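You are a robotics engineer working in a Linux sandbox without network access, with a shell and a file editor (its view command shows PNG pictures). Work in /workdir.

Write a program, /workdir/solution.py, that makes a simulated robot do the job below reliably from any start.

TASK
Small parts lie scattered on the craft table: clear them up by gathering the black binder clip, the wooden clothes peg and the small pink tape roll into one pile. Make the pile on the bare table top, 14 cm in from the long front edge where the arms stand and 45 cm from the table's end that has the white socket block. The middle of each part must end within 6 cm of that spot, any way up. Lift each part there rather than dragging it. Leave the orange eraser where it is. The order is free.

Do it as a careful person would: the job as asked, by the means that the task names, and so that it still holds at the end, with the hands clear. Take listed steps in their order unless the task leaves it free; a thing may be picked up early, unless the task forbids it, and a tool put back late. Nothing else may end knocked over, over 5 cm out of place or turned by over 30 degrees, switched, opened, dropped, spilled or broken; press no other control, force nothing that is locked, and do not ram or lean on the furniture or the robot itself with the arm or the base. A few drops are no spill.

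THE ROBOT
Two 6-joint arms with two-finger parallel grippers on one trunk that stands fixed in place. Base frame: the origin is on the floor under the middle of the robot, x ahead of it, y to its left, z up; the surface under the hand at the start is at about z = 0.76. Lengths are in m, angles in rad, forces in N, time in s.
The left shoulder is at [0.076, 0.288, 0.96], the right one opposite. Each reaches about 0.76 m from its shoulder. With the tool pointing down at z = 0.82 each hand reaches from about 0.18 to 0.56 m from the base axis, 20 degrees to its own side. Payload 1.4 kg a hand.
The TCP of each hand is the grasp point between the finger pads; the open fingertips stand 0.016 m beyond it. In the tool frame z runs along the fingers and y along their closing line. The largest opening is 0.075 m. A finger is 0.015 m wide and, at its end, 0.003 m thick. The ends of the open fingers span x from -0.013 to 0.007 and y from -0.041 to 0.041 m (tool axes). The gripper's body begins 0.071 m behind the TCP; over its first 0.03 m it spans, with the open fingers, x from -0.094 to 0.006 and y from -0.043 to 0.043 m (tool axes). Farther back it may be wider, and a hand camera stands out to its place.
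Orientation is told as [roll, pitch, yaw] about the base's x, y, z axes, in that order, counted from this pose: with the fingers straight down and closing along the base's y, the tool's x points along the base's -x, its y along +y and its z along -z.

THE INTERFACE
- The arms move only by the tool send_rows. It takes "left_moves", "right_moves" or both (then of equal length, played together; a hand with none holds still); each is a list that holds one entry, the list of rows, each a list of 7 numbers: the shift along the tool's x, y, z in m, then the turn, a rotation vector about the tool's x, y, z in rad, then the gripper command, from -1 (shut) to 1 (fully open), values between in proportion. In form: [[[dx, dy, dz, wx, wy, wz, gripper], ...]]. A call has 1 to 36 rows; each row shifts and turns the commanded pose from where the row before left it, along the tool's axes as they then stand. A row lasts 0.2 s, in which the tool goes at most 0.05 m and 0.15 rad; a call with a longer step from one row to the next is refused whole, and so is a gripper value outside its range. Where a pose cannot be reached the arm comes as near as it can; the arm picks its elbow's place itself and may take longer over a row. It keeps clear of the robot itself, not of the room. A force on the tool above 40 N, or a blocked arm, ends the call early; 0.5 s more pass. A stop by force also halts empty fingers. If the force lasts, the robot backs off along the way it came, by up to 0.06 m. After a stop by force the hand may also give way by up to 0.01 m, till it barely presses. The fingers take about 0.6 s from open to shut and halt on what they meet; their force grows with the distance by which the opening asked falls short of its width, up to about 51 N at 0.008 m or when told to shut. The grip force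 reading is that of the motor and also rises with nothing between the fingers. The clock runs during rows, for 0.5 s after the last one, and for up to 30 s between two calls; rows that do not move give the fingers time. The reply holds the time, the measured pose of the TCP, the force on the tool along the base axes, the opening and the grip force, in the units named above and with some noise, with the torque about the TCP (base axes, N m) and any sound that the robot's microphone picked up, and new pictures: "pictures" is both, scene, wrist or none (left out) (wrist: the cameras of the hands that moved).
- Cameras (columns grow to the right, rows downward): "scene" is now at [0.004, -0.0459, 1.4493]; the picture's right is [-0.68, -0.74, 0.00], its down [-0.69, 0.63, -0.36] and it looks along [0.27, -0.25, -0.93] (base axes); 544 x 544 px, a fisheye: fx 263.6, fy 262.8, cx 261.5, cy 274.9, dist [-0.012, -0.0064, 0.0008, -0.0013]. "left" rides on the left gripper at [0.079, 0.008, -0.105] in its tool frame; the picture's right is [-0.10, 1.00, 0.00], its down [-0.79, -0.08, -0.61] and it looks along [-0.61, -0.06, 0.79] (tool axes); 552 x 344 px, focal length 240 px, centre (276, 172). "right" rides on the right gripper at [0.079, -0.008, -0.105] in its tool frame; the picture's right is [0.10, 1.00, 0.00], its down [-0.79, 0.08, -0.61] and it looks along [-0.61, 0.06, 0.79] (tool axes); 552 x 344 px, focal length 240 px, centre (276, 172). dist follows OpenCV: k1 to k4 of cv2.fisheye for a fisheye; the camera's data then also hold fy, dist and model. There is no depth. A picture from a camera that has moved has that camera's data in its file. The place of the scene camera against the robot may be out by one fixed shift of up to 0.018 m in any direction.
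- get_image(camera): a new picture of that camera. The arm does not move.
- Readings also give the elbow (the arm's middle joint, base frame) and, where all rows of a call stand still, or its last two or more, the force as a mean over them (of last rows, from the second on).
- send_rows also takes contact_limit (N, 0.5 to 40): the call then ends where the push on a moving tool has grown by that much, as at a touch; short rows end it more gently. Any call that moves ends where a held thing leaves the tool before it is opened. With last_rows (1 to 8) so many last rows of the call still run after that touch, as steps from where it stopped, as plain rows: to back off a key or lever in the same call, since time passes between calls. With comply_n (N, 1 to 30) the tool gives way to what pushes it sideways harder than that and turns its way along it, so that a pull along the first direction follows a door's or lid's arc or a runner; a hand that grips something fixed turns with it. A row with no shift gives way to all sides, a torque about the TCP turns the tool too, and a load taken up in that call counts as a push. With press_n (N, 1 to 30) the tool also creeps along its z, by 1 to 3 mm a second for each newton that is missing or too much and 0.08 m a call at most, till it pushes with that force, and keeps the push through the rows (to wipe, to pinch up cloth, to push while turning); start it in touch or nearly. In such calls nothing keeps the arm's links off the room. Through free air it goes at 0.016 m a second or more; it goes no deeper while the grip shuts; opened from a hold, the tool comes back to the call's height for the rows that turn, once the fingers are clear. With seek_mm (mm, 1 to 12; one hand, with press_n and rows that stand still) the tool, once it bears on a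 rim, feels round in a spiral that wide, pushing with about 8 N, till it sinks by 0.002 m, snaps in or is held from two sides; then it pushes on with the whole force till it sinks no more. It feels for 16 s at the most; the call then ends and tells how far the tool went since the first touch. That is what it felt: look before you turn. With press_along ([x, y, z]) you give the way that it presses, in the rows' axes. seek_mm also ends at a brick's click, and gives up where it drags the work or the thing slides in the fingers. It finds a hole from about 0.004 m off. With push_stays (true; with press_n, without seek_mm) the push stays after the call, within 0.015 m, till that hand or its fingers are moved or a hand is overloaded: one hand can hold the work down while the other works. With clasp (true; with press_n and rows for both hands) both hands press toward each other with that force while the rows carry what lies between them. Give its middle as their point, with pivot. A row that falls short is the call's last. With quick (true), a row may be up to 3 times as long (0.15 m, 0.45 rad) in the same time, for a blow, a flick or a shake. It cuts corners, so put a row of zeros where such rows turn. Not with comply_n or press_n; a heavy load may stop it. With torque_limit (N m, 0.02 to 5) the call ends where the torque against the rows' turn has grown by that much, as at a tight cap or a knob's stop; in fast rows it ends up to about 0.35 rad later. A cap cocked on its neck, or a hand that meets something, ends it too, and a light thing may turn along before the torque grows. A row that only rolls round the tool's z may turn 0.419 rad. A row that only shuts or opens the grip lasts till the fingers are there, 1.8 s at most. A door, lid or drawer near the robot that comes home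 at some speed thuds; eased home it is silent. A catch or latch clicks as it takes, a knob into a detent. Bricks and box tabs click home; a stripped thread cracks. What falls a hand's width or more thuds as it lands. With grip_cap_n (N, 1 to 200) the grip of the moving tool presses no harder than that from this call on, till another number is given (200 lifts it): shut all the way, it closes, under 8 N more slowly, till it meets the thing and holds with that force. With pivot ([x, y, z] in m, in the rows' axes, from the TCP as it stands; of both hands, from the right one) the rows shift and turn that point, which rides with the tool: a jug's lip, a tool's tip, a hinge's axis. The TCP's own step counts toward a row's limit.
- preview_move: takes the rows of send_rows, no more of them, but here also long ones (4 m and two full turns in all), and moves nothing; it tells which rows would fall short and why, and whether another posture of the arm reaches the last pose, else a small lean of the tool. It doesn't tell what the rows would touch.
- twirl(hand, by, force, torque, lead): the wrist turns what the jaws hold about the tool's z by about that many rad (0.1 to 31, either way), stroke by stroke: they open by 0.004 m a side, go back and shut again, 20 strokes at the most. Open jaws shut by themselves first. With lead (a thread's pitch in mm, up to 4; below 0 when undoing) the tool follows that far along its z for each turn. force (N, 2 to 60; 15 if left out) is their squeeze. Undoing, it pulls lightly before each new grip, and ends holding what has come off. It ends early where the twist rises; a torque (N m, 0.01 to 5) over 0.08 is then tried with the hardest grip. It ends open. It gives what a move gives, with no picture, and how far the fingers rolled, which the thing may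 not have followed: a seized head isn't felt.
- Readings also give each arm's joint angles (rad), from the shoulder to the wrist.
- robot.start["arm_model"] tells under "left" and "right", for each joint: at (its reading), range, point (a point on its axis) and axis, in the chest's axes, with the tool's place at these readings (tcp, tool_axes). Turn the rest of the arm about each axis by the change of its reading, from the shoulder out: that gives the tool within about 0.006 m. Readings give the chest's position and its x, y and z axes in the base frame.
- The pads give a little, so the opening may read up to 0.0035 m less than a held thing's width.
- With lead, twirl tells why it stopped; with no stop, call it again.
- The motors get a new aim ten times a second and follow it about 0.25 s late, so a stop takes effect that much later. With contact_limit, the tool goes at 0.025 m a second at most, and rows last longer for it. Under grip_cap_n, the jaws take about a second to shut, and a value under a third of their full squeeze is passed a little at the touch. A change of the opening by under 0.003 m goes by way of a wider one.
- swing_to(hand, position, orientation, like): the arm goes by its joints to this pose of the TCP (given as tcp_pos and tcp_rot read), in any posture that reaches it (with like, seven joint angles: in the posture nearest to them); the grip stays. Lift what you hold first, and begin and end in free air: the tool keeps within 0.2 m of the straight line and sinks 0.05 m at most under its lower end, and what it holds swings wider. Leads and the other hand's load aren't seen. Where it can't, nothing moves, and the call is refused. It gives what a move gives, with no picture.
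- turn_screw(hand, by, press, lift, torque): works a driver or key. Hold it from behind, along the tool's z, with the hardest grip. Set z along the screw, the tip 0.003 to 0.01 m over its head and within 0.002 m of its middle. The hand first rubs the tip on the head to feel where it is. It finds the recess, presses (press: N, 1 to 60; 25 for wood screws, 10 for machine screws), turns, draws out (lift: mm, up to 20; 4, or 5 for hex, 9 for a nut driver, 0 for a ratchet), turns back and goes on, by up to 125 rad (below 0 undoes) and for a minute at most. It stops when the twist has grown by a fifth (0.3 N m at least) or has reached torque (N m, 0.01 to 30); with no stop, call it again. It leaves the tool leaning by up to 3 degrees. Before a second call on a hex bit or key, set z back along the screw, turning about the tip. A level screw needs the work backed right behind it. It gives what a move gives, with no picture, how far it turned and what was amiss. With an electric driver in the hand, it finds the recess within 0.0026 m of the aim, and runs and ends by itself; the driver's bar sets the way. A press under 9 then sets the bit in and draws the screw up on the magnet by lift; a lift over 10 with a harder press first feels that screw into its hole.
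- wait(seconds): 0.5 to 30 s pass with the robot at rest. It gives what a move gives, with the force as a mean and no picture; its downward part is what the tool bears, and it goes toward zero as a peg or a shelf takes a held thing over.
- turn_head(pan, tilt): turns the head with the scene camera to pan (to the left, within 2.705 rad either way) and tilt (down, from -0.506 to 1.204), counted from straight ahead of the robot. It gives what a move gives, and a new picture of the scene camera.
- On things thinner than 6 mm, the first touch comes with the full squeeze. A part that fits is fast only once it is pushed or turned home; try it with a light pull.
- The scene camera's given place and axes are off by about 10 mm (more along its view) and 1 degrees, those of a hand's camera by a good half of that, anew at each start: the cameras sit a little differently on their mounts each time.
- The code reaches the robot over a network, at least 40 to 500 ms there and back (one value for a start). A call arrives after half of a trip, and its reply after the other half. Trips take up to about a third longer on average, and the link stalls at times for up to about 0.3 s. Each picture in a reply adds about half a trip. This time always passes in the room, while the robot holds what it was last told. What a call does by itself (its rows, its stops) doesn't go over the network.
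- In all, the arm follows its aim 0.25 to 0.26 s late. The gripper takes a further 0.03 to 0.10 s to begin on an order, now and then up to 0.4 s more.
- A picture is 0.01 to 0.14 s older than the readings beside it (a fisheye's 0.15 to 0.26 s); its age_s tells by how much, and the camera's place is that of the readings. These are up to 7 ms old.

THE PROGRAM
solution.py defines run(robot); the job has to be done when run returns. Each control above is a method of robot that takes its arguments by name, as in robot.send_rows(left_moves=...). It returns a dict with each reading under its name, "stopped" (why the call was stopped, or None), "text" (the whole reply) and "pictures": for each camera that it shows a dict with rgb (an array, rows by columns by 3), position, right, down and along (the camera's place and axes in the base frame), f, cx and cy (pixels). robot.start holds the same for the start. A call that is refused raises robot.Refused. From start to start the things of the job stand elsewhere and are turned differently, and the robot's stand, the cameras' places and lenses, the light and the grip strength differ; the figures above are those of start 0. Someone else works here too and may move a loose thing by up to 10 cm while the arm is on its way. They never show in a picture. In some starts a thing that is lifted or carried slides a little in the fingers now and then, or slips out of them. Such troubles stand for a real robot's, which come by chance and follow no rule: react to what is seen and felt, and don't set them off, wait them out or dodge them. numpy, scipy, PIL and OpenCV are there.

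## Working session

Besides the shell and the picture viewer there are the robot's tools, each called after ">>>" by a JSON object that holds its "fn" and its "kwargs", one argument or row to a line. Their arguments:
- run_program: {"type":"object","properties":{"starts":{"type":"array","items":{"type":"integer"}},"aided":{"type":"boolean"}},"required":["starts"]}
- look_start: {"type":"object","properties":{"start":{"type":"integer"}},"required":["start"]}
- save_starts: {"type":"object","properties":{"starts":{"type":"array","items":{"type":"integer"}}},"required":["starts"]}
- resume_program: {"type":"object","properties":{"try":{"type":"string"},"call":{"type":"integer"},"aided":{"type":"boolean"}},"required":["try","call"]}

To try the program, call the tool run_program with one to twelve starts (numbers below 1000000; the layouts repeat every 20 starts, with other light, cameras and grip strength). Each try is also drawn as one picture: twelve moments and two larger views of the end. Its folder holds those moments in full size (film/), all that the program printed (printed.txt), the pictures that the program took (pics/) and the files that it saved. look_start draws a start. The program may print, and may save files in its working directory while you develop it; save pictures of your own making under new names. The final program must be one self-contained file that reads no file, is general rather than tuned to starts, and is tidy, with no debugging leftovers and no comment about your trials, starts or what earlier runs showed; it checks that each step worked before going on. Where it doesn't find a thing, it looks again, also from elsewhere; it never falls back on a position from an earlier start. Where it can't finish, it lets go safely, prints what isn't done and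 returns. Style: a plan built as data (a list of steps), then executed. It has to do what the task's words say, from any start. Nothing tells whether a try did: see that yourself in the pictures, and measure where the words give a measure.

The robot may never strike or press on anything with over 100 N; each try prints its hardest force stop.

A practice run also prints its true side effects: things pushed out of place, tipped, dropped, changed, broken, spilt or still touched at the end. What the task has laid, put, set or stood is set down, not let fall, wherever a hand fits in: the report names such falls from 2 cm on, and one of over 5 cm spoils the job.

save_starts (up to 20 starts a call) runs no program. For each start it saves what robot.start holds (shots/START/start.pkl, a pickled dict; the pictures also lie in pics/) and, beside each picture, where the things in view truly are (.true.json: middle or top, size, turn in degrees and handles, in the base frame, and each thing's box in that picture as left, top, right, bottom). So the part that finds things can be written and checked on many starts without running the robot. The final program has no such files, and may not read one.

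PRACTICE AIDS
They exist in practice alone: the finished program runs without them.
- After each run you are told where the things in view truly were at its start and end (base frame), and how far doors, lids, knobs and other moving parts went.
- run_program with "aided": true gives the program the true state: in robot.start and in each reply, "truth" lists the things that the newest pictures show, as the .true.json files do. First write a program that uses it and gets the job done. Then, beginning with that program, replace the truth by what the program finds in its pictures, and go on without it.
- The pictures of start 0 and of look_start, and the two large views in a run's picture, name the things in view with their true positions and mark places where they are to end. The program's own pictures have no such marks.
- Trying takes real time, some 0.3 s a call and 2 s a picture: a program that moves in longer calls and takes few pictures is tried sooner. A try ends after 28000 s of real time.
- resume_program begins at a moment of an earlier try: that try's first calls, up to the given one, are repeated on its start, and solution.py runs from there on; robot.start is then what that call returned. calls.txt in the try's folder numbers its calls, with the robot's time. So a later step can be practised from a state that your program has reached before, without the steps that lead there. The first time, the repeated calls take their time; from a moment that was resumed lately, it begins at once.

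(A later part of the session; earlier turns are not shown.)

```bash
cd /workdir; ls runs/003_start0 runs/003_start0/pics; cut -c1-220 runs/003_start0/printed.txt | grep -v '^left_\|^chest\|^head\|^right_' | head -80
```

```text
runs/003_start0:
calls.txt
film
film.png
log.pkl
pics
printed.txt
solution.py

runs/003_start0/pics:
000_left.json
000_left.png
000_right.json
000_right.png
000_scene.json
000_scene.png
004_right.json
004_right.png
010_right.json
010_right.png
020_right.json
020_right.png
060_right.json
060_right.png
062_right.json
062_right.png
063_right.json
063_right.png
064_right.json
064_right.png
064_scene.json
064_scene.png
065_right.json
065_right.png
066_left.json
066_left.png
067_left.json
067_left.png
069_left.json
069_left.png
[{'name': 'paper tape roll', 'centre': [0.439, -0.155, 0.767], 'size': [0.045, 0.043, 0.015], 'yaw': -101.0, 'tilt': 0, 'foot_top_z': [0.759, 0.774]}, {'name': 'front table edge', 'top': [0.415, 0.35, 0.76], 'size': [1.6
still t 0.8 cmd [ 0.3682 -0.2935  0.9327] err [ 0.1 -0.2  0. ] rerr [ 0.1 -0.  -0.1] F [-0.6, -0.6, 0.0] w 0.0749 None
still t 1.6 cmd [ 0.3682 -0.2935  0.9327] err [ 0.1 -0.2  0.1] rerr [ 0.1 -0.  -0.1] F [-0.2, 0.3, 0.4] w 0.0749 None
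still t 2.4 cmd [ 0.3682 -0.2935  0.9327] err [ 0.1 -0.2  0.1] rerr [ 0.1 -0.  -0.1] F [0.2, -0.7, -0.4] w 0.0749 None
time: 2.4
right joints allow a turn about the tool's z of: [2.094, -2.094]
 t 3.9 cmd [ 0.38 -0.38  0.85] err [ 1.7 -0.3  3.8] rerr [-0.  -0.8 -0.2] F [0.6, 0.6, 2.0] w 0.0749 None
still t 4.8 cmd [ 0.38 -0.38  0.85] err [ 1.6 -0.4  3.8] rerr [-0.1 -0.8 -0.2] F [-0.4, 0.7, 0.9] w 0.0749 None
still t 5.5 cmd [ 0.38 -0.38  0.85] err [ 1.6 -0.4  3.8] rerr [-0.  -0.8 -0.2] F [-0.3, 0.2, 1.7] w 0.0749 None
still t 6.3 cmd [ 0.38 -0.38  0.85] err [ 1.6 -0.4  3.7] rerr [-0.  -0.8 -0.2] F [0.3, -0.7, 1.8] w 0.0749 None
down t 7.7 cmd [ 0.38 -0.38  0.82] err [ 2.  -0.3  4.6] rerr [-0.  -0.7 -0.1] F [0.1, 0.4, 1.8] w 0.0749 None
down t 8.9 cmd [ 0.38 -0.38  0.8 ] err [0.  0.5 2.4] rerr [-0.  -0.3 -0.1] F [-2.6, 0.6, 0.8] w 0.0749 None
down t 10.1 cmd [ 0.38 -0.38  0.79] err [2.6 0.1 4.2] rerr [-0.1 -0.6 -0. ] F [-0.6, -0.2, 1.1] w 0.0749 None
down t 11.3 cmd [ 0.38  -0.38   0.786] err [ 1.9 -0.2  3.9] rerr [-0.  -0.4 -0.1] F [-0.6, 0.3, 1.2] w 0.0749 None
down t 12.5 cmd [ 0.38  -0.38   0.782] err [2.3 0.3 4.3] rerr [ 0.  -0.5  0. ] F [0.3, -1.4, 1.6] w 0.0749 None
down t 13.7 cmd [ 0.38  -0.38   0.778] err [ 2.7 -0.4  3.8] rerr [-0.  -0.5 -0.1] F [0.0, -0.6, 1.3] w 0.0749 None
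down t 14.9 cmd [ 0.38  -0.38   0.774] err [ 3.1 -0.1  4. ] rerr [ 0.  -0.4  0. ] F [0.6, 0.7, 2.2] w 0.0749 None
down t 16.1 cmd [ 0.38 -0.38  0.77] err [2.1 0.  4.9] rerr [ 0.  -0.5  0. ] F [0.1, 0.4, 2.7] w 0.0749 None
down t 17.2 cmd [ 0.38  -0.38   0.766] err [2.2 0.1 8.7] rerr [-0.1 -0.5 -0. ] F [-1.8, 1.1, 3.7] w 0.0748 None
down t 18.4 cmd [ 0.38  -0.38   0.762] err [ 2.2  0.  12.4] rerr [-0.1 -0.5 -0. ] F [-0.1, -0.3, 6.5] w 0.0748 None
down t 19.7 cmd [ 0.38  -0.38   0.766] err [ 2.2 -0.2  8.6] rerr [-0.2 -0.4 -0.1] F [-0.1, 1.0, 4.3] w 0.0748 None
down t 20.8 cmd [ 0.38 -0.38  0.77] err [2.1 0.  4.9] rerr [-0.2 -0.4 -0.1] F [-1.5, 0.6, 1.7] w 0.0749 None
down t 22.0 cmd [ 0.38  -0.38   0.774] err [1.9 0.1 1. ] rerr [-0.2 -0.4 -0. ] F [0.4, -0.6, 0.7] w 0.0749 None
down t 23.2 cmd [ 0.38  -0.38   0.778] err [-1.2  0.5 -2.1] rerr [ 0.   0.4 -0.1] F [-0.5, 0.8, -0.5] w 0.0749 None
down t 24.4 cmd [ 0.38  -0.38   0.782] err [-3.4  1.1 -5.5] rerr [ 0.1  0.9 -0.1] F [1.4, 0.9, -2.0] w 0.0749 None
down t 25.6 cmd [ 0.38 -0.38  0.79] err [-3.9  1.2 -6.1] rerr [ 0.1  1.  -0.1] F [0.1, -0.2, -2.7] w 0.0749 None
down t 26.8 cmd [ 0.38 -0.38  0.82] err [-2.   1.2 -5.2] rerr [ 0.1  0.7 -0.1] F [0.1, 0.9, -0.8] w 0.0749 None
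time: 26.8
right joints allow a turn about the tool's z of: [2.269, -1.92]
x t 27.6 cmd [ 0.382 -0.38   0.82 ] err [-1.   0.7 -3.2] rerr [0.  0.3 0. ] F [-1.5, 0.3, -0.8] w 0.0749 None
x t 28.3 cmd [ 0.384 -0.38   0.82 ] err [-0.4  0.1 -1.7] rerr [-0.1  0.   0. ] F [-3.3, 0.6, -0.6] w 0.0749 None
x t 29.1 cmd [ 0.386 -0.38   0.82 ] err [-0.6 -0.6  0.4] rerr [-0.1 -0.2 -0.1] F [-4.1, 0.3, 0.4] w 0.0749 None
x t 29.9 cmd [ 0.388 -0.38   0.82 ] err [ 0.5 -0.5  1.3] rerr [-0.2 -0.4 -0. ] F [-4.7, 1.2, 0.7] w 0.0749 None
x t 30.7 cmd [ 0.39 -0.38  0.82] err [ 0.1 -0.8  1. ] rerr [-0.1 -0.3 -0. ] F [-1.0, -0.2, -0.2] w 0.0749 None
x t 31.5 cmd [ 0.392 -0.38   0.82 ] err [-0.1 -0.9  1.4] rerr [-0.1 -0.3  0.1] F [-5.2, -0.1, -0.1] w 0.0749 None
x t 32.2 cmd [ 0.39 -0.38  0.82] err [ 2.  -1.3  1.5] rerr [-0.2 -0.4 -0. ] F [0.3, -0.3, 0.2] w 0.0749 None
x t 33.0 cmd [ 0.388 -0.38   0.82 ] err [ 0.6 -0.7 -0.3] rerr [-0.1  0.1  0. ] F [2.6, -1.6, 0.7] w 0.0749 None
x t 33.8 cmd [ 0.386 -0.38   0.82 ] err [-0.2  0.1 -1.3] rerr [0.  0.5 0. ] F [3.1, -0.8, -1.6] w 0.0749 None
x t 34.6 cmd [ 0.384 -0.38   0.82 ] err [-1.6  0.  -3. ] rerr [ 0.1  1.  -0. ] F [5.3, -1.6, -1.6] w 0.0749 None
x t 35.4 cmd [ 0.382 -0.38   0.82 ] err [-1.5  0.6 -3.2] rerr [ 0.1  0.9 -0.1] F [5.1, -1.3, -0.5] w 0.0749 None
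x t 36.2 cmd [ 0.38 -0.38  0.82] err [-0.9  0.6 -3.4] rerr [ 0.1  0.9 -0.1] F [4.2, 0.7, -2.2] w 0.0749 None
y t 37.0 cmd [ 0.38  -0.378  0.82 ] err [-1.1 -0.4 -3.4] rerr [ 0.1  0.9 -0. ] F [5.1, -1.4, -2.4] w 0.0749 None
y t 37.7 cmd [ 0.38  -0.376  0.82 ] err [-1.  -2.  -3.3] rerr [ 0.1  0.8 -0. ] F [3.3, -0.5, -1.1] w 0.0749 None
y t 38.5 cmd [ 0.38  -0.374  0.82 ] err [-0.9 -1.  -1.7] rerr [ 0.1  0.7 -0. ] F [5.4, -2.5, -0.2] w 0.0749 None
y t 39.3 cmd [ 0.38  -0.372  0.82 ] err [-0.8 -1.1 -2.1] rerr [ 0.1  0.7 -0. ] F [5.9, -1.9, -0.1] w 0.0749 None
y t 40.1 cmd [ 0.38 -0.37  0.82] err [-1.2 -1.3 -2.8] rerr [ 0.1  0.8 -0. ] F [2.0, -0.7, -1.4] w 0.0749 None
y t 40.9 cmd [ 0.38  -0.368  0.82 ] err [-0.9 -0.5 -3. ] rerr [ 0.1  0.7 -0. ] F [3.8, -0.8, 0.3] w 0.0749 None
y t 41.6 cmd [ 0.38 -0.37  0.82] err [-0.9  1.  -3.1] rerr [ 0.1  0.7 -0. ] F [3.8, -0.6, -1.7] w 0.0749 None
y t 42.4 cmd [ 0.38  -0.372  0.82 ] err [-1.1  1.9 -3. ] rerr [ 0.1  0.7 -0.1] F [2.5, -0.1, -0.2] w 0.0749 None
y t 43.2 cmd [ 0.38  -0.374  0.82 ] err [-1.4  2.  -2.7] rerr [ 0.1  0.7 -0.1] F [2.2, -0.4, -0.4] w 0.0749 None
y t 44.0 cmd [ 0.38  -0.376  0.82 ] err [-1.8  2.2 -2.6] rerr [ 0.1  0.7 -0.2] F [1.5, 1.1, -1.8] w 0.0749 None
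y t 44.8 cmd [ 0.38  -0.378  0.82 ] err [-2.2  1.3 -2.8] rerr [ 0.1  0.7 -0.2] F [1.0, 0.4, -0.2] w 0.0749 None
y t 45.6 cmd [ 0.38 -0.38  0.82] err [-2.6  1.3 -2.6] rerr [ 0.1  0.7 -0.1] F [-0.9, 0.8, -1.8] w 0.0749 None
contact t 47.2 cmd [ 0.38 -0.38  0.76] err [ 0.5  1.  48.9] rerr [-0.1  0.1 -0.1] F [2.1, -0.3, -1.2] w 0.0749 stopped in row 5 (right hand): the force on the tool changed by as much as was asked; the commanded pose now 
time: 47.2
right joints allow a turn about the tool's z of: [2.269, -1.92]
stopped in row 5 (right hand): the force on the tool changed by as much as was asked; the commanded pose now lies on the row's line, as far along as the tool got
still t 48.0 cmd [ 0.3805 -0.379   0.8089] err [-1.3 -0.2  0.3] rerr [ 0.1  0.3 -0. ] F [3.0, -0.5, 0.0] w 0.0749 None
up t 49.0 cmd [ 0.3805 -0.379   0.8589] err [-2.9  1.  -3.3] rerr [0.2 0.7 0.1] F [-0.1, 0.1, -2.9] w 0.0749 None
clip t 50.4 cmd [ 0.333 -0.282  0.83 ] err [-0.5 -2.   2.3] rerr [0.1 0.5 0.2] F [4.8, -0.3, -0.6] w 0.0749 None
clip t 52.3 cmd [ 0.333 -0.282  0.81 ] err [-1.9 -1.4  1.2] rerr [-0.1  0.5  0. ] F [5.4, 0.7, -0.6] w 0.0749 None
tape t 54.2 cmd [ 0.439 -0.155  0.83 ] err [-0.5 -2.1  5.5] rerr [ 0.5 -0.4  0.3] F [-3.1, -2.1, 0.0] w 0.0749 None
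tape t 55.4 cmd [ 0.439 -0.155  0.81 ] err [-1.2 -1.2  0.4] rerr [0.2 0.8 0.1] F [4.5, 1.0, -1.2] w 0.0749 None
survey t 57.7 cmd [ 0.35 -0.3   0.95] err [-2.7  0.9  1.2] rerr [ 0.2 -1.  -0.1] F [1.2, 0.1, 0.5] w 0.0749 None
peg t 59.7 cmd [0.304 0.168 0.83 ] err [-1.5 -0.9 -0.8] rerr [ 0.2  0.2 -0.2] F [5.1, -1.4, -1.2] w 0.0751 None
peg t 61.1 cmd [0.304 0.168 0.8  ] err [ 0.8 -1.8  4.1] rerr [-0.3 -0.7 -0.1] F [0.2, 0.2, 1.4] w 0.038 None
peg t 63.8 cmd [0.304 0.168 0.9  ] err [-0.6 -0.2 -4. ] rerr [0.2 0.4 0.5] F [0.6, 0.8, -2.3] w 0.0001 None
```

View /workdir/runs/003_start0/film.png

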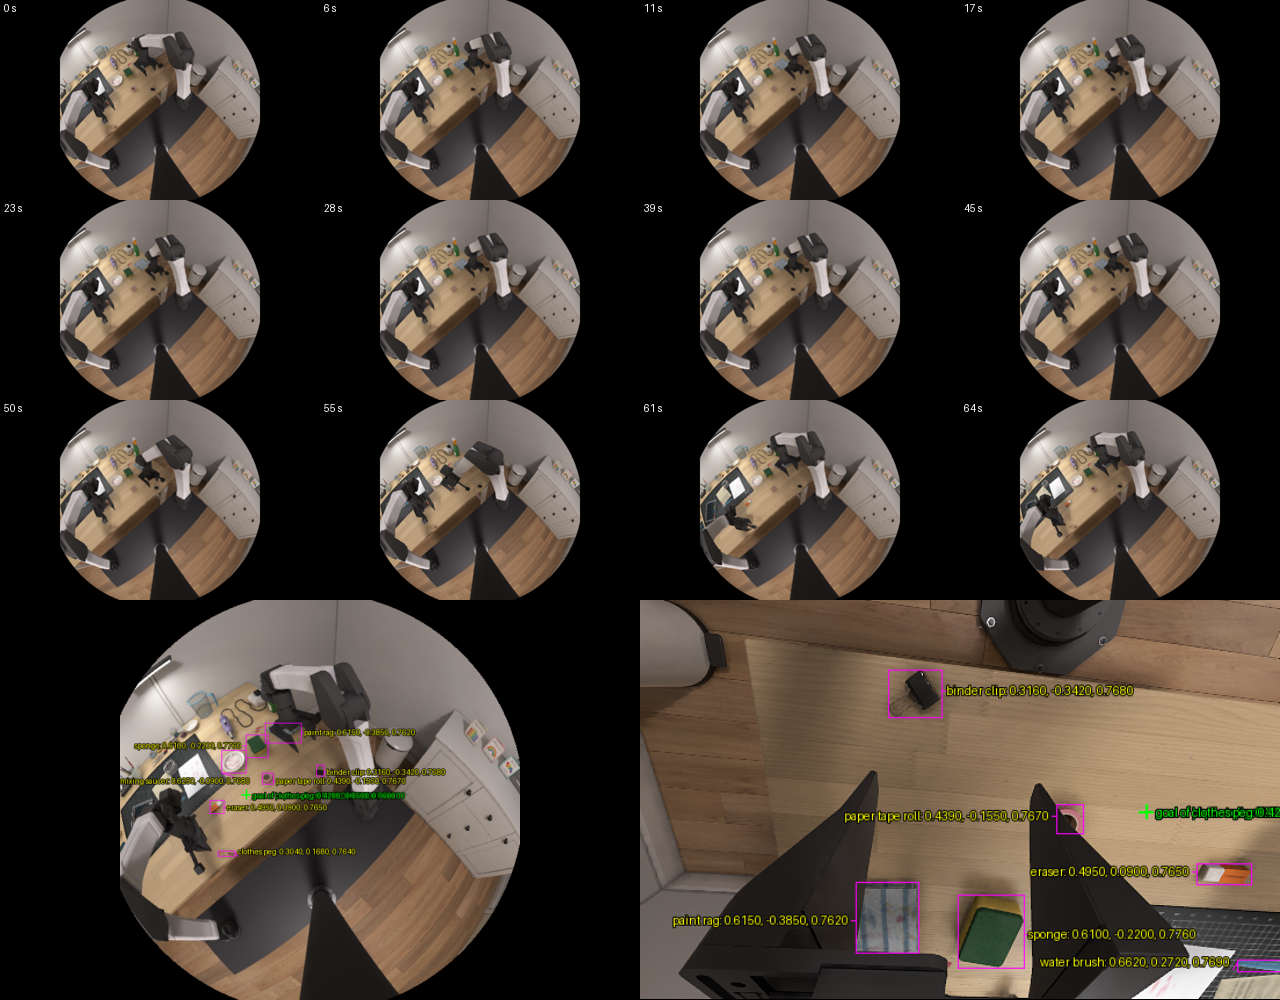

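```bash
cd /workdir; cat > dev/mont.py <<'E'
import sys
from PIL import Image, ImageDraw
def mont(files,out,cols=3,scale=1):
    ims=[Image.open(f).convert('RGB') for f in files]
    w=max(i.width for i in ims);h=max(i.height for i in ims)
    W=Image.new('RGB',(w*cols,h*((len(ims)+cols-1)//cols)))
    for j,(i,f) in enumerate(zip(ims,files)):
        ImageDraw.Draw(i).text((3,3),'/'.join(f.split('/')[-3::2]),fill=(255,255,0))
        W.paste(i,((j%cols)*w,(j//cols)*h))
    if scale!=1: W=W.resize((int(W.width*scale),int(W.height*scale)),Image.LANCZOS)
    W.save(out)
if __name__=='__main__': mont(sys.argv[2:],sys.argv[1])
E
python3 dev/mont.py pics/a.png runs/003_start0/pics/0{10,20,60,62,63,64}_right.png runs/003_start0/pics/06{6,7,9}_left.png
```

```text
(no output)
```

View /workdir/pics/a.png

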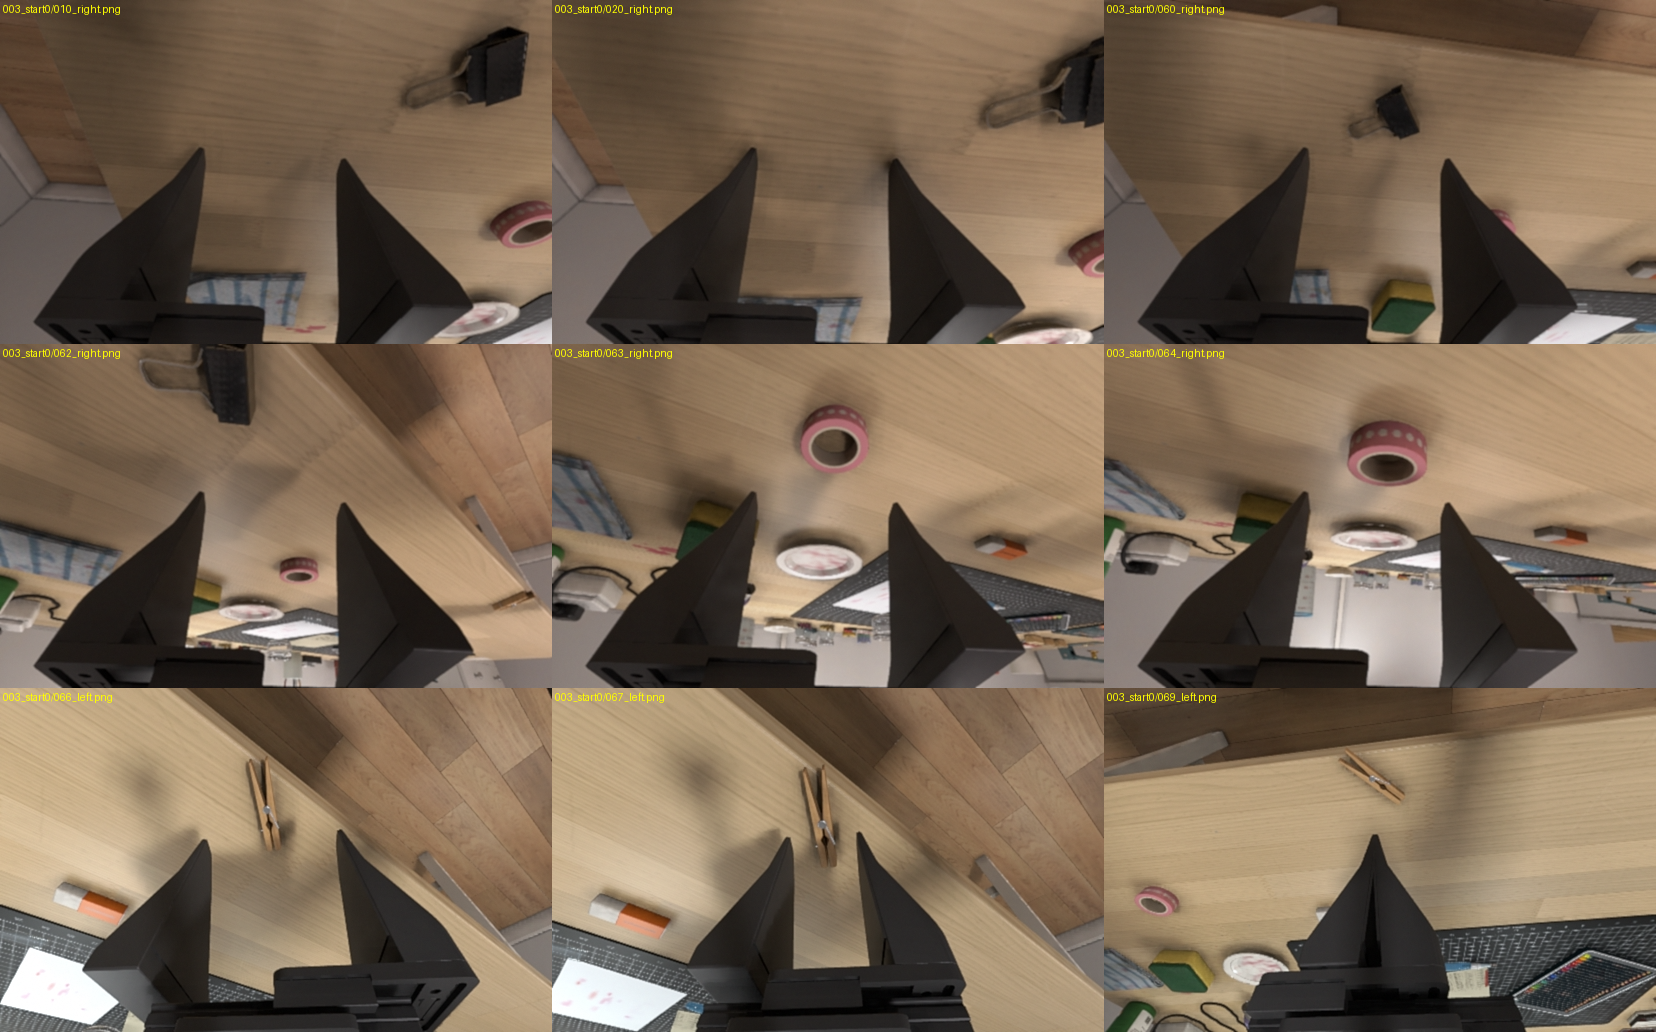

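```bash
cd /workdir; cat > dev/aided.py <<'E'
import numpy as np, pickle
from scipy.spatial.transform import Rotation as Rot
np.set_printoptions(precision=4,suppress=True,linewidth=200)
DOWN=np.diag([-1.,1.,-1.])
TIP=np.array([-0.002,0,0.016])
UP=np.array([0,0,1.])
def rot(v): return Rot.from_rotvec(v).as_matrix()
def ori(yaw,tilt): return rot([0,0,yaw])@rot([0,-tilt,0])@DOWN
def unit(a): return np.array([np.cos(a),np.sin(a),0])
def wrap(a): return (a+np.pi)%(2*np.pi)-np.pi
LOG=[]
class Arm:
    def __init__(s,robot,side):
        s.r=robot;s.side=side;s.take(robot.start);s.cp,s.cR=s.p.copy(),s.R.copy();s.g=0.075
        m=robot.start['arm_model'][side];k=[0,1,3,4,5,6]
        s.at,s.rng,s.pt,s.ax=(np.array(m[n])[k] for n in('at','range','point','axis'))
        s.pt=s.pt+robot.start['chest position'];s.tcp0=np.array(m['tcp'])+robot.start['chest position'];s.R0=np.array(m['tool_axes']).T
    def ik(s,P,R):
        P=np.atleast_2d(P);R=np.reshape(R,(-1,3,3));q=np.tile(s.at,(len(P),1))
        lo,hi=s.rng[:,0]+0.12,s.rng[:,1]-0.12;lo[2]=0.6
        for it in range(25):
            A=np.tile(np.eye(3),(len(P),1,1));t=np.zeros((len(P),3));ax=[];pt=[]
            for i in range(6):
                ax.append(A@s.ax[i]);pt.append(A@s.pt[i]+t)
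                A=A@rot(np.outer(q[:,i]-s.at[i],s.ax[i]));t=pt[-1]-A@s.pt[i]
            p=A@s.tcp0+t
            e=np.c_[P-p,0.2*Rot.from_matrix(R@(A@s.R0).transpose(0,2,1)).as_rotvec()]
            J=np.stack([np.c_[np.cross(a,p-o),0.2*a] for a,o in zip(ax,pt)],-1)
            dq=np.linalg.solve(J.transpose(0,2,1)@J+1e-4*np.eye(6),(J.transpose(0,2,1)@e[...,None]))[...,0]
            q=np.clip(q+np.clip(dq,-.4,.4),lo,hi)
        return np.linalg.norm(e,axis=1)<0.001
    def take(s,o):
        s.o=o;s.p=np.array(o[s.side+'_tcp_pos']);s.R=Rot.from_euler('xyz',o[s.side+'_tcp_rot']).as_matrix()@DOWN
        s.tip=s.p+s.R@TIP;s.w=o[s.side+'_grip_width']
    def go(s,tip,R=None,g=None,step=0.035,hold=0,tag='',**kw):
        R=s.cR if R is None else R
        s.g=s.g if g is None else g
        g=float(s.g/0.075*2-1)
        p=np.array(tip,float)-R@TIP
        w=Rot.from_matrix(s.cR.T@R).as_rotvec()
        n=max(1,int(np.ceil(max(np.linalg.norm(p-s.cp)/step,np.linalg.norm(w)/0.12))))
        rows=[];Rc=s.cR
        for i in range(n):
            rows.append([*map(float,Rc.T@(p-s.cp)/n),*map(float,w/n),g]);Rc=Rc@rot(w/n)
        rows+=[[0,0,0,0,0,0,g]]*hold
        o=s.r.send_rows(**{s.side+'_moves':[rows]},**kw)
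        s.cp,s.cR=p,R;s.take(o);LOG.append((s.side,tag,p,R,o))
        print(s.side,tag,'t',o['time'],'tip',s.tip,'err',((s.p-p)*1000).round(1),'rerr',np.degrees(Rot.from_matrix(s.R@R.T).as_rotvec()).round(1),'F',o[s.side+'_wrist_force'],'w',s.w,o[s.side+'_finger_force'],o['stopped'],o['text'].split('head pan')[1].split('\n')[1:])
        if o['stopped']: s.cp,s.cR=s.p.copy(),s.R.copy()
        for t in o.get('truth',[]): TH[t['name']]=t
        return o
    @property
    def aim(s): return s.cp+s.cR@TIP
TH={}
def target(name):
    t=TH[name];c=np.array([*t['centre'][:2],0.76]);y=np.radians(t['yaw'])
    if name=='binder clip': return c-0.016*unit(y+np.pi/2),y+np.pi/2
    return c,(y if name=='clothes peg' else None)
def run(robot):
    for t in robot.start['truth']: TH[t['name']]=t
    LOG.append(('', 'start',None,None,robot.start))
    arms={k:Arm(robot,k) for k in('left','right')}
    L,Rr=arms['left'],arms['right']
    goal=np.array([*TH['front table edge']['top'][:2],0.76])+[0.005,-0.4,0]
    def park(a,**kw): a.go([0.30,0.36 if a.side=='left' else -0.36,0.96],ori(0,-0.25),g=0,tag='park',hold=1,**kw)
    park(L,pictures='wrist');park(Rr,pictures='wrist')
    o=robot.turn_head(pan=-0.1,tilt=1.0);LOG.append(('','scene',None,None,o))
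    for t in o['truth']: TH[t['name']]=t
    for a,pp in((Rr,[(0.36,-0.2),(0.40,-0.05)]),(L,[(0.36,0.2),(0.40,0.05)])):
        for p in pp: a.go([*p,0.94],ori(0,-0.1),tag='survey',hold=1,pictures='wrist')
        park(a)
    c=goal+[-0.14,-0.45,0]
    Rr.go(c+[0.04,0.04,0.08],ori(0,-0.1),tag='corner',hold=1,pictures='wrist')
    Rr.go(c+[0.04,0.25,0.08],ori(0,-0.1),tag='edge',hold=1,pictures='wrist')
    Rr.go(c+[0.04,0.45,0.08],ori(0,-0.1),tag='edge',hold=1,pictures='wrist')
    for name,a,slot,op,wd in(('paper tape roll',Rr,[0.027,-0.012],0.075,0.044),('binder clip',Rr,[-0.027,-0.012],0.06,0.032),('clothes peg',L,[0,0.028],0.04,0.014)):
        for attempt in range(3):
            P,y=target(name)
            az=np.arctan2(*(P-a.pt[0])[1::-1])
            Q=goal+[*slot,0];azq=np.arctan2(*(Q-a.pt[0])[1::-1])
            yq=azq if y is None else 0
            cand=[(yy,t) for t in np.radians(np.arange(0,41,2.5)) for yy in([az] if y is None else sorted([wrap(y),wrap(y+np.pi)],key=lambda v:abs(v-az)))]
            ok=np.ones(len(cand),bool)
            for h in(0,0.05):
                for X,yf in((P,None),(Q,yq)):
                    Rs=np.array([ori(yy if yf is None else yf,t) for yy,t in cand])
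                    ok&=a.ik(X+h*UP-Rs@TIP,Rs)
            if not ok.any(): print('NO PLAN',name);break
            yaw,tilt=cand[np.argmax(ok)];R=ori(yaw,tilt)
            print('PLAN',name,P,np.degrees([yaw,tilt,az]))
            lead=unit(yaw)*0.006*np.tan(tilt)
            a.go(P+lead+0.07*UP,R,g=op,tag='hover '+name,hold=1,pictures='wrist')
            if np.linalg.norm(target(name)[0]-P)>0.004: print('MOVED');continue
            a.go(P+lead+0.025*UP,tag='low '+name,hold=1,pictures='wrist')
            if np.linalg.norm(target(name)[0]-P)>0.004: print('MOVED');continue
            d=P+lead-a.tip;d[2]=0
            a.go(a.aim+d-0.036*UP,step=0.008,tag='touch '+name,hold=1,pictures='wrist')
            zt=a.tip[2];aim=a.aim;aim[2]=zt
            a.go(aim,tag='ease')
            a.go(aim,g=0,tag='shut '+name,grip_cap_n=18,hold=1,pictures='wrist')
            print('  shift',target(name)[0]-P,TH[name])
            a.go(aim+0.04*UP,step=0.012,tag='lift '+name,pictures='wrist')
            print('  ',TH[name])
            Rq=ori(yq,tilt)
            cen=np.array([*TH[name]['centre'][:2],0.76])
            off=rot([0,0,yq-yaw])@(P+lead-cen)
            a.go(Q+off+0.04*UP,Rq,step=0.025,tag='carry '+name,hold=1,pictures='wrist')
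            print('  ',TH[name])
            if a.w<0.005:
                print('LOST');a.go(a.aim+0.08*UP,g=0.075,pictures='both',tag='lost');continue
            a.go(Q+off-0.011*UP,step=0.008,tag='down '+name,hold=1,pictures='wrist')
            print('  ',TH[name])
            aim=a.aim;aim[2]=a.tip[2]
            a.go(aim,tag='ease')
            a.go(aim,g=a.w+0.012,tag='open',hold=1)
            a.go(aim+0.06*UP,step=0.015,tag='rise '+name,hold=1,pictures='wrist')
            print('  RESULT',name,np.array(TH[name]['centre'])-Q,TH[name])
            break
        if name!='paper tape roll':
            a.go([*(goal[:2]-[0.06,0]),0.92],ori(0,0),g=0,tag='check',hold=1,pictures='wrist');park(a)
    o=robot.get_image(camera='scene');LOG.append(('','scene',None,None,o))
    pickle.dump(LOG,open('log.pkl','wb'))
E
cp dev/aided.py solution.py
```

```text
(no output)
```

>>> {"fn": "run_program", "kwargs": {
  "starts": [1,2],
  "aided": true
}}

```text
start 1: the program ran to its end; ended at 142 s after 68 calls; force stops 0; side effects: none; picture: runs/004_start1/film.png
truly, at the start (base frame, m): paper tape roll middle [0.621, -0.031, 0.767], turned -108.0 degrees; front table edge top [0.515, 0.4, 0.76], turned -90.0 degrees; binder clip middle [0.536, -0.27, 0.768], turned -137.0 degrees; clothes peg middle [0.455, 0.105, 0.764], turned 54.0 degrees; eraser middle [0.595, 0.14, 0.765], turned -90.0 degrees
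truly, at the end (base frame, m): paper tape roll middle [0.66, 0.01, 0.767], turned -117.0 degrees; front table edge top [0.515, 0.4, 0.76], turned -90.0 degrees; binder clip middle [0.531, -0.226, 0.768], turned -137.0 degrees; clothes peg middle [0.511, 0.069, 0.766], turned -2.0 degrees; eraser middle [0.595, 0.14, 0.765], turned -90.0 degrees
truly, parts that move: small spray bottle trigger turns from 0 (shut) to 20 (open) degrees: -0 at the start, -0 to -0 on the way, -0 at the end; heat tool switch slides from 0 (shut) to 12 (open) mm: 0 at the start, 0 to 0 on the way, 0 at the end
7  0.  -0.1] F [-4.1, 1.8, 0.5] w 0.0398 0.0 None []
left low clothes peg t 120.4 tip [0.4457 0.1523 0.7903] err [-10.4  46.2   5.4] rerr [-1.  -0.6 -0.1] F [0.4, -0.4, 1.7] w 0.0398 0.1 None []
left touch clothes peg t 122.9 tip [0.4574 0.115  0.7615] err [-9.  54.5 12.4] rerr [ 0.6 -1.   0.3] F [-4.9, 5.1, 6.4] w 0.0397 0.0 None []
left ease t 123.8 tip [0.4543 0.1122 0.7626] err [-12.   51.8   1.1] rerr [ 0.5 -0.5 -0.1] F [-3.3, 3.5, -0.1] w 0.04 0.1 None []
left shut clothes peg t 127.0 tip [0.4556 0.1076 0.7636] err [-10.7  47.3   2.1] rerr [-0.2 -0.6  0.3] F [-2.1, 1.5, 0.3] w 0.0097 27.8 None []
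  shift [-0.003  0.001  0.   ] {'name': 'clothes peg', 'centre': [0.452, 0.106, 0.766], 'size': [0.072, 0.012, 0.01], 'yaw': 53.0, 'tilt': 92, 'foot_top_z': [0.759, 0.772]}
left lift clothes peg t 128.5 tip [0.4502 0.1109 0.7938] err [-15.8  50.4  -7.7] rerr [0.5 0.7 0.2] F [-0.2, -0.5, -3.1] w 0.0096 28.2 None []
   {'name': 'clothes peg', 'centre': [0.446, 0.109, 0.795], 'size': [0.072, 0.012, 0.01], 'yaw': 53.0, 'tilt': 94, 'foot_top_z': [0.789, 0.802]}
left carry clothes peg t 131.0 tip [0.513  0.067  0.8028] err [-10.8  48.5   2.8] rerr [ 0.  -0.5  0.5] F [-6.5, 3.4, -0.4] w 0.0096 27.7 None []
   {'name': 'clothes peg', 'centre': [0.508, 0.071, 0.805], 'size': [0.072, 0.012, 0.01], 'yaw': -1.0, 'tilt': 92, 'foot_top_z': [0.798, 0.811]}
left down clothes peg t 133.2 tip [0.5155 0.0653 0.7635] err [-8.4 46.9 14.4] rerr [-0.3 -0.9  0.4] F [-2.2, 0.6, 3.5] w 0.0096 27.7 None []
   {'name': 'clothes peg', 'centre': [0.511, 0.069, 0.766], 'size': [0.072, 0.012, 0.01], 'yaw': -2.0, 'tilt': 91, 'foot_top_z': [0.759, 0.772]}
left ease t 134.1 tip [0.5153 0.0648 0.7641] err [-8.6 46.4  0.5] rerr [-0.3 -0.9  0.3] F [-5.4, 4.6, 1.0] w 0.0096 27.8 None []
left open t 135.4 tip [0.5145 0.065  0.7641] err [-9.4 46.6  0.6] rerr [-0.3 -0.7  0.3] F [0.2, 0.4, -0.3] w 0.0214 0.1 None []
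left rise clothes peg t 137.0 tip [0.5086 0.0685 0.8136] err [-14.8  49.9  -9.8] rerr [0.6 0.9 0.2] F [-0.6, -0.1, -2.3] w 0.0214 0.0 None []
  RESULT clothes peg [-0.009  0.041  0.006] {'name': 'clothes peg', 'centre': [0.511, 0.069, 0.766], 'size': [0.072, 0.012, 0.01], 'yaw': -2.0, 'tilt': 90, 'foot_top_z': [0.759, 0.772]}
left check t 138.6 tip [0.4597 0.0533 0.9013] err [ -1.3  53.4 -18.9] rerr [-0.2 -3.7 -0. ] F [-10.5, 6.0, -1.8] w 0.0003 40.2 None []
left park t 141.9 tip [0.3003 0.4114 0.9252] err [ -0.7  51.6 -34.7] rerr [-0.7 -3.5  0.6] F [2.9, 0.8, -0.6] w 0.0003 39.9 None []

start 2: the program ran to its end; ended at 154 s after 76 calls; force stops 0; side effects: none; picture: runs/004_start2/film.png
truly, at the start (base frame, m): paper tape roll middle [0.514, -0.042, 0.767], turned -4.0 degrees; front table edge top [0.465, 0.45, 0.76], turned -90.0 degrees; binder clip middle [0.466, -0.133, 0.768], turned -74.0 degrees; clothes peg middle [0.341, 0.256, 0.764], turned -102.0 degrees; eraser middle [0.545, 0.19, 0.765], turned -90.0 degrees; sponge middle [0.66, -0.12, 0.776]; brush cap middle [0.65, 0.143, 0.768], turned 10.0 degrees; paint rag middle [0.665, -0.285, 0.762], its own corners [[0.595, -0.223, 0.76], [0.594, -0.23, 0.762], [0.598, -0.229, 0.764], [0.602, -0.225, 0.765]], 27% lying open; mixing saucer middle [0.675, 0.01, 0.768], turned -90.0 degrees
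truly, at the end (base frame, m): paper tape roll middle [0.561, 0.024, 0.767], turned -8.0 degrees; front table edge top [0.465, 0.45, 0.76], turned -90.0 degrees; binder clip middle [0.518, -0.084, 0.768], turned -81.0 degrees; clothes peg middle [0.464, 0.116, 0.764], turned 180.0 degrees; eraser middle [0.545, 0.19, 0.765], turned -90.0 degrees; paint rag middle [0.665, -0.285, 0.762], its own corners [[0.595, -0.223, 0.76], [0.594, -0.23, 0.762], [0.598, -0.229, 0.764], [0.602, -0.225, 0.765]], 27% lying open
truly, parts that move: small spray bottle trigger turns from 0 (shut) to 20 (open) degrees: -0 at the start, -0 to -0 on the way, -0 at the end; heat tool switch slides from 0 (shut) to 12 (open) mm: 0 at the start, 0 to 0 on the way, 0 at the end
.8  0.2 -0. ] F [2.5, 1.0, -0.7] w 0.0398 0.1 None []
left low clothes peg t 131.6 tip [0.3325 0.296  0.7859] err [-8.8 40.2  0.9] rerr [-0.6 -0.9  0. ] F [-0.3, 1.7, 3.3] w 0.0398 0.0 None []
left touch clothes peg t 133.8 tip [0.3391 0.2649 0.7592] err [-10.5  48.7  10.2] rerr [ 0.3 -0.4  0.5] F [-3.7, 6.5, 12.1] w 0.0396 0.1 None []
left ease t 134.7 tip [0.3391 0.2648 0.7604] err [-10.5  48.5   1.2] rerr [ 0.8 -0.3  0.5] F [-0.2, 4.5, 5.0] w 0.0399 0.1 None []
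left shut clothes peg t 137.8 tip [0.3436 0.2588 0.7602] err [-6.3 42.8  1. ] rerr [-0.1 -1.4  0.2] F [-1.1, 1.6, 2.5] w 0.0117 21.6 None []
  shift [0.001 0.    0.   ] {'name': 'clothes peg', 'centre': [0.342, 0.256, 0.765], 'size': [0.072, 0.012, 0.01], 'yaw': -102.0, 'tilt': 1, 'foot_top_z': [0.759, 0.77]}
left lift clothes peg t 139.2 tip [0.3337 0.2581 0.7929] err [-15.7  42.1  -6.3] rerr [-0.   0.4  0.1] F [-0.4, 1.3, -2.8] w 0.0117 21.1 None []
   {'name': 'clothes peg', 'centre': [0.332, 0.255, 0.797], 'size': [0.072, 0.012, 0.01], 'yaw': -103.0, 'tilt': 3, 'foot_top_z': [0.791, 0.802]}
left carry clothes peg t 142.5 tip [0.4627 0.1105 0.8033] err [-10.4  41.3   3.3] rerr [-0.7 -1.   0.9] F [-6.0, 3.3, -0.2] w 0.0117 20.7 None []
   {'name': 'clothes peg', 'centre': [0.461, 0.118, 0.808], 'size': [0.072, 0.012, 0.01], 'yaw': -180.0, 'tilt': 1, 'foot_top_z': [0.803, 0.814]}
left down clothes peg t 144.8 tip [0.4658 0.1085 0.7593] err [-7.3 39.3 10.3] rerr [-0.7 -1.2  0.4] F [0.3, -0.4, 3.6] w 0.0117 20.8 None []
   {'name': 'clothes peg', 'centre': [0.464, 0.116, 0.765], 'size': [0.072, 0.012, 0.01], 'yaw': 180.0, 'tilt': 0, 'foot_top_z': [0.759, 0.77]}
left ease t 145.7 tip [0.4645 0.109  0.7601] err [-8.6 39.8  0.8] rerr [-0.6 -0.9  0.3] F [-5.1, 3.1, 1.6] w 0.0117 21.3 None []
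left open t 147.4 tip [0.4656 0.1093 0.7597] err [-7.5 40.1  0.4] rerr [-0.7 -1.1  0.5] F [4.2, -0.8, 0.2] w 0.0236 0.1 None []
left rise clothes peg t 149.1 tip [0.46   0.1122 0.8124] err [-12.7  42.8  -6.9] rerr [-0.1  0.3  0.3] F [7.5, -2.9, -0.9] w 0.0236 0.1 None []
  RESULT clothes peg [-0.006  0.038  0.004] {'name': 'clothes peg', 'centre': [0.464, 0.116, 0.764], 'size': [0.072, 0.012, 0.01], 'yaw': 180.0, 'tilt': 0, 'foot_top_z': [0.759, 0.769]}
left check t 150.8 tip [0.3985 0.0915 0.9152] err [-11.5  41.6  -4.8] rerr [-0.2  0.1 -0.1] F [3.5, -1.3, 0.0] w 0.0001 0.0 None []
left park t 153.7 tip [0.2872 0.3985 0.9555] err [-12.9  38.6  -4.5] rerr [-0.4 -0.5  0.3] F [-0.3, -0.4, -1.5] w 0.0001 0.0 None []
```

```bash
cd /workdir; cut -c1-260 runs/004_start1/printed.txt | head -50; head -12 runs/004_start2/printed.txt | cut -c1-260
```

```text
left park t 2.6 tip [0.2971 0.359  0.9595] err [-2.9 -0.9 -0.5] rerr [-0.3 -0.2  0.3] F [-4.1, -1.4, -2.3] w 0.0001 38.5 None []
right park t 4.9 tip [ 0.2992 -0.3568  0.9616] err [-0.9  3.2  1.6] rerr [ 0.1 -0.3  0.1] F [-6.4, 1.5, -2.8] w 0.0 38.9 None []
right survey t 8.1 tip [ 0.3583 -0.2032  0.9419] err [-1.6 -3.1  1.9] rerr [-0.2  0.2  0.3] F [-5.2, -1.2, -1.5] w 0.0 38.8 None []
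right survey t 9.6 tip [ 0.3873 -0.1024  0.9429] err [-13.  -52.4   2.9] rerr [ 0.  -0.9  0.3] F [-6.9, -4.3, -2.7] w 0.0 39.2 None []
right park t 12.5 tip [ 0.2846 -0.4096  0.9549] err [-15.4 -49.7  -5.1] rerr [ 0.3 -0.2 -0.1] F [-4.8, 3.8, -2.9] w 0.0 38.9 None []
left survey t 14.3 tip [0.3558 0.2037 0.9417] err [-4.1  3.6  1.7] rerr [ 0.4  0.2 -0.3] F [0.0, -0.6, 0.4] w 0.0001 39.0 None []
left survey t 15.8 tip [0.3859 0.0992 0.9424] err [-14.3  49.2   2.4] rerr [-0.1 -0.8 -0.3] F [-5.0, 3.2, -3.2] w 0.0001 39.3 None []
left park t 18.7 tip [0.2858 0.4044 0.9538] err [-14.2  44.5  -6.2] rerr [-0.3 -0.1  0.4] F [1.1, -0.6, -1.2] w 0.0001 38.9 None []
right corner t 20.8 tip [ 0.4068 -0.4597  0.8401] err [-13.3 -49.7   0.1] rerr [-0.2 -0.3 -0.2] F [-7.3, 4.3, 0.3] w 0.0 39.1 None []
right edge t 22.8 tip [ 0.4032 -0.2531  0.8341] err [-16.6 -53.1  -5.9] rerr [-0.1  0.6  0.2] F [-2.5, 0.1, -0.9] w 0.0 38.8 None []
right edge t 24.9 tip [ 0.4068 -0.0532  0.8426] err [-13.4 -53.3   2.6] rerr [ 0.2 -0.8  0.1] F [-5.9, -4.0, -0.4] w 0.0 38.7 None []
PLAN paper tape roll [ 0.621 -0.031  0.76 ] [25.6174 32.5    25.6174]
right hover paper tape roll t 27.2 tip [ 0.6095 -0.079   0.833 ] err [-15.  -49.6   3. ] rerr [-0.  -0.1 -0.2] F [-8.0, -3.0, -1.0] w 0.0747 0.2 None []
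right low paper tape roll t 28.5 tip [ 0.6139 -0.077   0.7946] err [-10.8 -47.7   9.4] rerr [ 0.3 -1.  -0.2] F [-1.3, -0.4, 1.9] w 0.0747 0.1 None []
right touch paper tape roll t 31.0 tip [ 0.6367 -0.0321  0.7789] err [  1.  -50.8  29.2] rerr [ 1.8 -3.4 -0.1] F [-8.9, -5.6, 5.6] w 0.0746 0.1 None []
right ease t 32.1 tip [ 0.6231 -0.0367  0.7795] err [-11.9 -55.1   0.6] rerr [ 0.2 -0.1 -0. ] F [-15.4, -8.0, 0.1] w 0.0747 0.0 None []
right shut paper tape roll t 37.6 tip [ 0.6236 -0.0347  0.7781] err [-11.5 -53.1  -0.9] rerr [ 0.1 -0.5  0.1] F [2.0, 1.0, 0.5] w 0.0002 0.1 None []
  shift [0.019 0.022 0.   ] {'name': 'paper tape roll', 'centre': [0.64, -0.009, 0.767], 'size': [0.045, 0.043, 0.015], 'yaw': -112.0, 'tilt': 0, 'foot_top_z': [0.759, 0.774]}
right lift paper tape roll t 39.0 tip [ 0.6196 -0.0362  0.8054] err [-15.3 -54.5 -13.4] rerr [-0.3  0.5  0.1] F [-1.7, -0.6, -1.4] w 0.0002 0.0 None []
   {'name': 'paper tape roll', 'centre': [0.64, -0.009, 0.767], 'size': [0.045, 0.043, 0.015], 'yaw': -112.0, 'tilt': 0, 'foot_top_z': [0.759, 0.774]}
right carry paper tape roll t 40.9 tip [ 0.517  -0.085   0.7938] err [-16.2 -51.2  -6.1] rerr [-0.4  0.5 -0.2] F [2.5, 2.1, -1.2] w 0.0002 0.0 None []
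   {'name': 'paper tape roll', 'centre': [0.64, -0.009, 0.767], 'size': [0.045, 0.043, 0.015], 'yaw': -112.0, 'tilt': 0, 'foot_top_z': [0.759, 0.774]}
LOST
right lost t 42.2 tip [ 0.5163 -0.0862  0.8706] err [-16.8 -52.5  -9.3] rerr [-0.2  0.6 -0.2] F [-4.0, -1.5, -2.4] w 0.075 0.0 None []
PLAN paper tape roll [ 0.64  -0.009  0.76 ] [26.6441 40.     26.6441]
right hover paper tape roll t 44.0 tip [ 0.6287 -0.0558  0.8366] err [-15.9 -49.3   6.4] rerr [ 0.4 -1.   0.9] F [2.2, 2.3, 0.2] w 0.075 0.1 None []
right low paper tape roll t 45.3 tip [ 0.6312 -0.0554  0.7947] err [-13.4 -48.9   9.5] rerr [ 0.3 -1.   0.7] F [-0.4, 0.7, 1.5] w 0.075 0.1 None []
right touch paper tape roll t 47.8 tip [ 0.6562 -0.0134  0.7796] err [ -2.2 -55.4  29.9] rerr [ 1.  -2.9 -0.3] F [-9.6, -6.9, 6.0] w 0.0749 0.1 None []
right ease t 48.8 tip [ 0.6436 -0.0107  0.7793] err [-14.3 -52.6  -0.3] rerr [-0.2 -0.2  0.2] F [3.0, -0.5, -1.3] w 0.075 0.0 None []
right shut paper tape roll t 54.4 tip [ 0.6448 -0.0092  0.7815] err [-13.1 -51.1   1.9] rerr [ 0.1 -0.2 -0.1] F [3.8, 0.2, 0.5] w 0.0 0.0 None []
  shift [0.02  0.019 0.   ] {'name': 'paper tape roll', 'centre': [0.66, 0.01, 0.767], 'size': [0.045, 0.043, 0.015], 'yaw': -117.0, 'tilt': 0, 'foot_top_z': [0.759, 0.775]}
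right lift paper tape roll t 55.9 tip [ 0.6414 -0.0115  0.8064] err [-16.3 -53.3 -12.9] rerr [-0.4  0.8 -0.2] F [-7.7, -4.0, -2.4] w 0.0 0.1 None []
   {'name': 'paper tape roll', 'centre': [0.66, 0.01, 0.767], 'size': [0.045, 0.043, 0.015], 'yaw': -117.0, 'tilt': 0, 'foot_top_z': [0.759, 0.775]}
right carry paper tape roll t 58.0 tip [ 0.5165 -0.0807  0.7932] err [-16.1 -50.8  -6.7] rerr [-0.5  0.7 -0.2] F [4.6, 2.8, -1.0] w 0.0 0.0 None []
   {'name': 'paper tape roll', 'centre': [0.66, 0.01, 0.767], 'size': [0.045, 0.043, 0.015], 'yaw': -117.0, 'tilt': 0, 'foot_top_z': [0.759, 0.775]}
LOST
right lost t 59.3 tip [ 0.5161 -0.0818  0.8692] err [-16.5 -51.9 -10.7] rerr [-0.5  0.5  0. ] F [-0.9, 1.4, -4.3] w 0.0752 0.1 None []
NO PLAN paper tape roll
PLAN binder clip [ 0.5251 -0.2583  0.76  ] [-47.      12.5      5.1136]
right hover binder clip t 62.8 tip [ 0.5128 -0.3082  0.8327] err [-13.4 -49.1   2.7] rerr [ 0.5 -0.6  0.5] F [-1.5, 0.4, -0.5] w 0.0599 0.0 None []
right low binder clip t 64.1 tip [ 0.5163 -0.308   0.7907] err [ -9.9 -48.9   5.7] rerr [ 0.5 -0.8  0.5] F [0.1, 0.7, 1.4] w 0.0599 0.0 None []
right touch binder clip t 66.5 tip [ 0.5306 -0.2669  0.7693] err [ -5.7 -56.5  20.2] rerr [ 0.5 -2.3 -0. ] F [-4.4, -2.2, 7.0] w 0.0599 0.0 None []
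right ease t 67.4 tip [ 0.5272 -0.2657  0.7715] err [ -8.9 -55.3   2.1] rerr [ 0.5 -1.6 -0. ] F [-0.9, -0.8, -0.8] w 0.0599 0.3 None []
right shut binder clip t 72.1 tip [ 0.5259 -0.2614  0.7725] err [-10.1 -51.    3.1] rerr [ 0.5 -1.1 -0.1] F [-2.5, -1.1, 1.2] w 0.0002 13.9 None []
  shift [-0.0014  0.0156  0.    ] {'name': 'binder clip', 'centre': [0.535, -0.254, 0.768], 'size': [0.032, 0.053, 0.017], 'yaw': -135.0, 'tilt': 0, 'foot_top_z': [0.759, 0.776]}
right lift binder clip t 73.5 tip [ 0.5187 -0.2624  0.7989] err [-16.8 -51.9 -10.3] rerr [ 0.3  0.8 -0.1] F [5.6, 0.3, -2.6] w 0.0002 13.8 None []
   {'name': 'binder clip', 'centre': [0.532, -0.255, 0.768], 'size': [0.032, 0.053, 0.017], 'yaw': -137.0, 'tilt': 0, 'foot_top_z': [0.759, 0.776]}
right carry binder clip t 76.0 tip [ 0.4786 -0.0715  0.8021] err [-13.6 -52.2   2. ] rerr [ 0.3 -0.7 -0.5] F [-5.5, -2.8, -0.2] w 0.0002 14.0 None []
   {'name': 'binder clip', 'centre': [0.532, -0.255, 0.768], 'size': [0.032, 0.053, 0.017], 'yaw': -137.0, 'tilt': 0, 'foot_top_z': [0.759, 0.776]}
LOST
left park t 2.0 tip [0.2979 0.3572 0.9594] err [-2.2 -2.8 -0.6] rerr [-0.1 -0.5  0.3] F [-5.1, -2.0, -2.9] w 0.0003 43.2 None []
right park t 4.3 tip [ 0.3002 -0.3585  0.9609] err [0.1 1.4 0.9] rerr [ 0.3 -0.4  0.1] F [-4.0, 1.3, -1.7] w 0.0 39.6 None []
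right survey t 7.8 tip [ 0.3585 -0.201   0.9428] err [-1.5 -1.   2.8] rerr [ 0.  -0.1  0.5] F [-4.2, -0.8, -0.8] w 0.0 39.3 None []
right survey t 9.2 tip [ 0.3881 -0.1021  0.9423] err [-12.1 -52.1   2.3] rerr [ 0.2 -0.7  0.1] F [0.9, 0.1, 0.4] w 0.0 40.3 None []
right park t 12.1 tip [ 0.2873 -0.4085  0.9556] err [-12.7 -48.7  -4.4] rerr [ 0.6 -0.2 -0.3] F [-0.8, 0.6, -2.1] w 0.0 39.6 None []
left survey t 13.9 tip [0.3575 0.2012 0.9415] err [-2.6  1.2  1.5] rerr [ 0.1 -0.2 -0.2] F [-5.5, 2.3, -1.9] w 0.0003 42.7 None []
left survey t 15.4 tip [0.3957 0.0883 0.938 ] err [-5.1 38.6 -2. ] rerr [-1.1 -2.8 -0.1] F [-8.1, 5.0, -3.4] w 0.0003 42.2 None []
left park t 18.3 tip [0.2895 0.3999 0.9542] err [-10.6  40.1  -5.8] rerr [-0.7 -0.5  0.5] F [1.1, -0.2, 0.0] w 0.0003 42.7 None []
right corner t 20.0 tip [ 0.3578 -0.4122  0.8428] err [-12.3 -52.1   2.8] rerr [-0.4 -0.5  0.2] F [-0.4, -0.2, 1.2] w 0.0 39.2 None []
right edge t 22.1 tip [ 0.3575 -0.2007  0.8406] err [-12.7 -50.7   0.6] rerr [ 0.  -0.8  0.3] F [-2.7, -1.0, 0.9] w 0.0 40.0 None []
right edge t 24.2 tip [ 0.3572 -0.0009  0.8429] err [-13.  -51.    2.9] rerr [ 0.2 -0.9  0.4] F [-5.0, -3.7, -0.5] w 0.0 40.7 None []
PLAN paper tape roll [ 0.514 -0.042  0.76 ] [29.6047 17.5    29.6047]
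```

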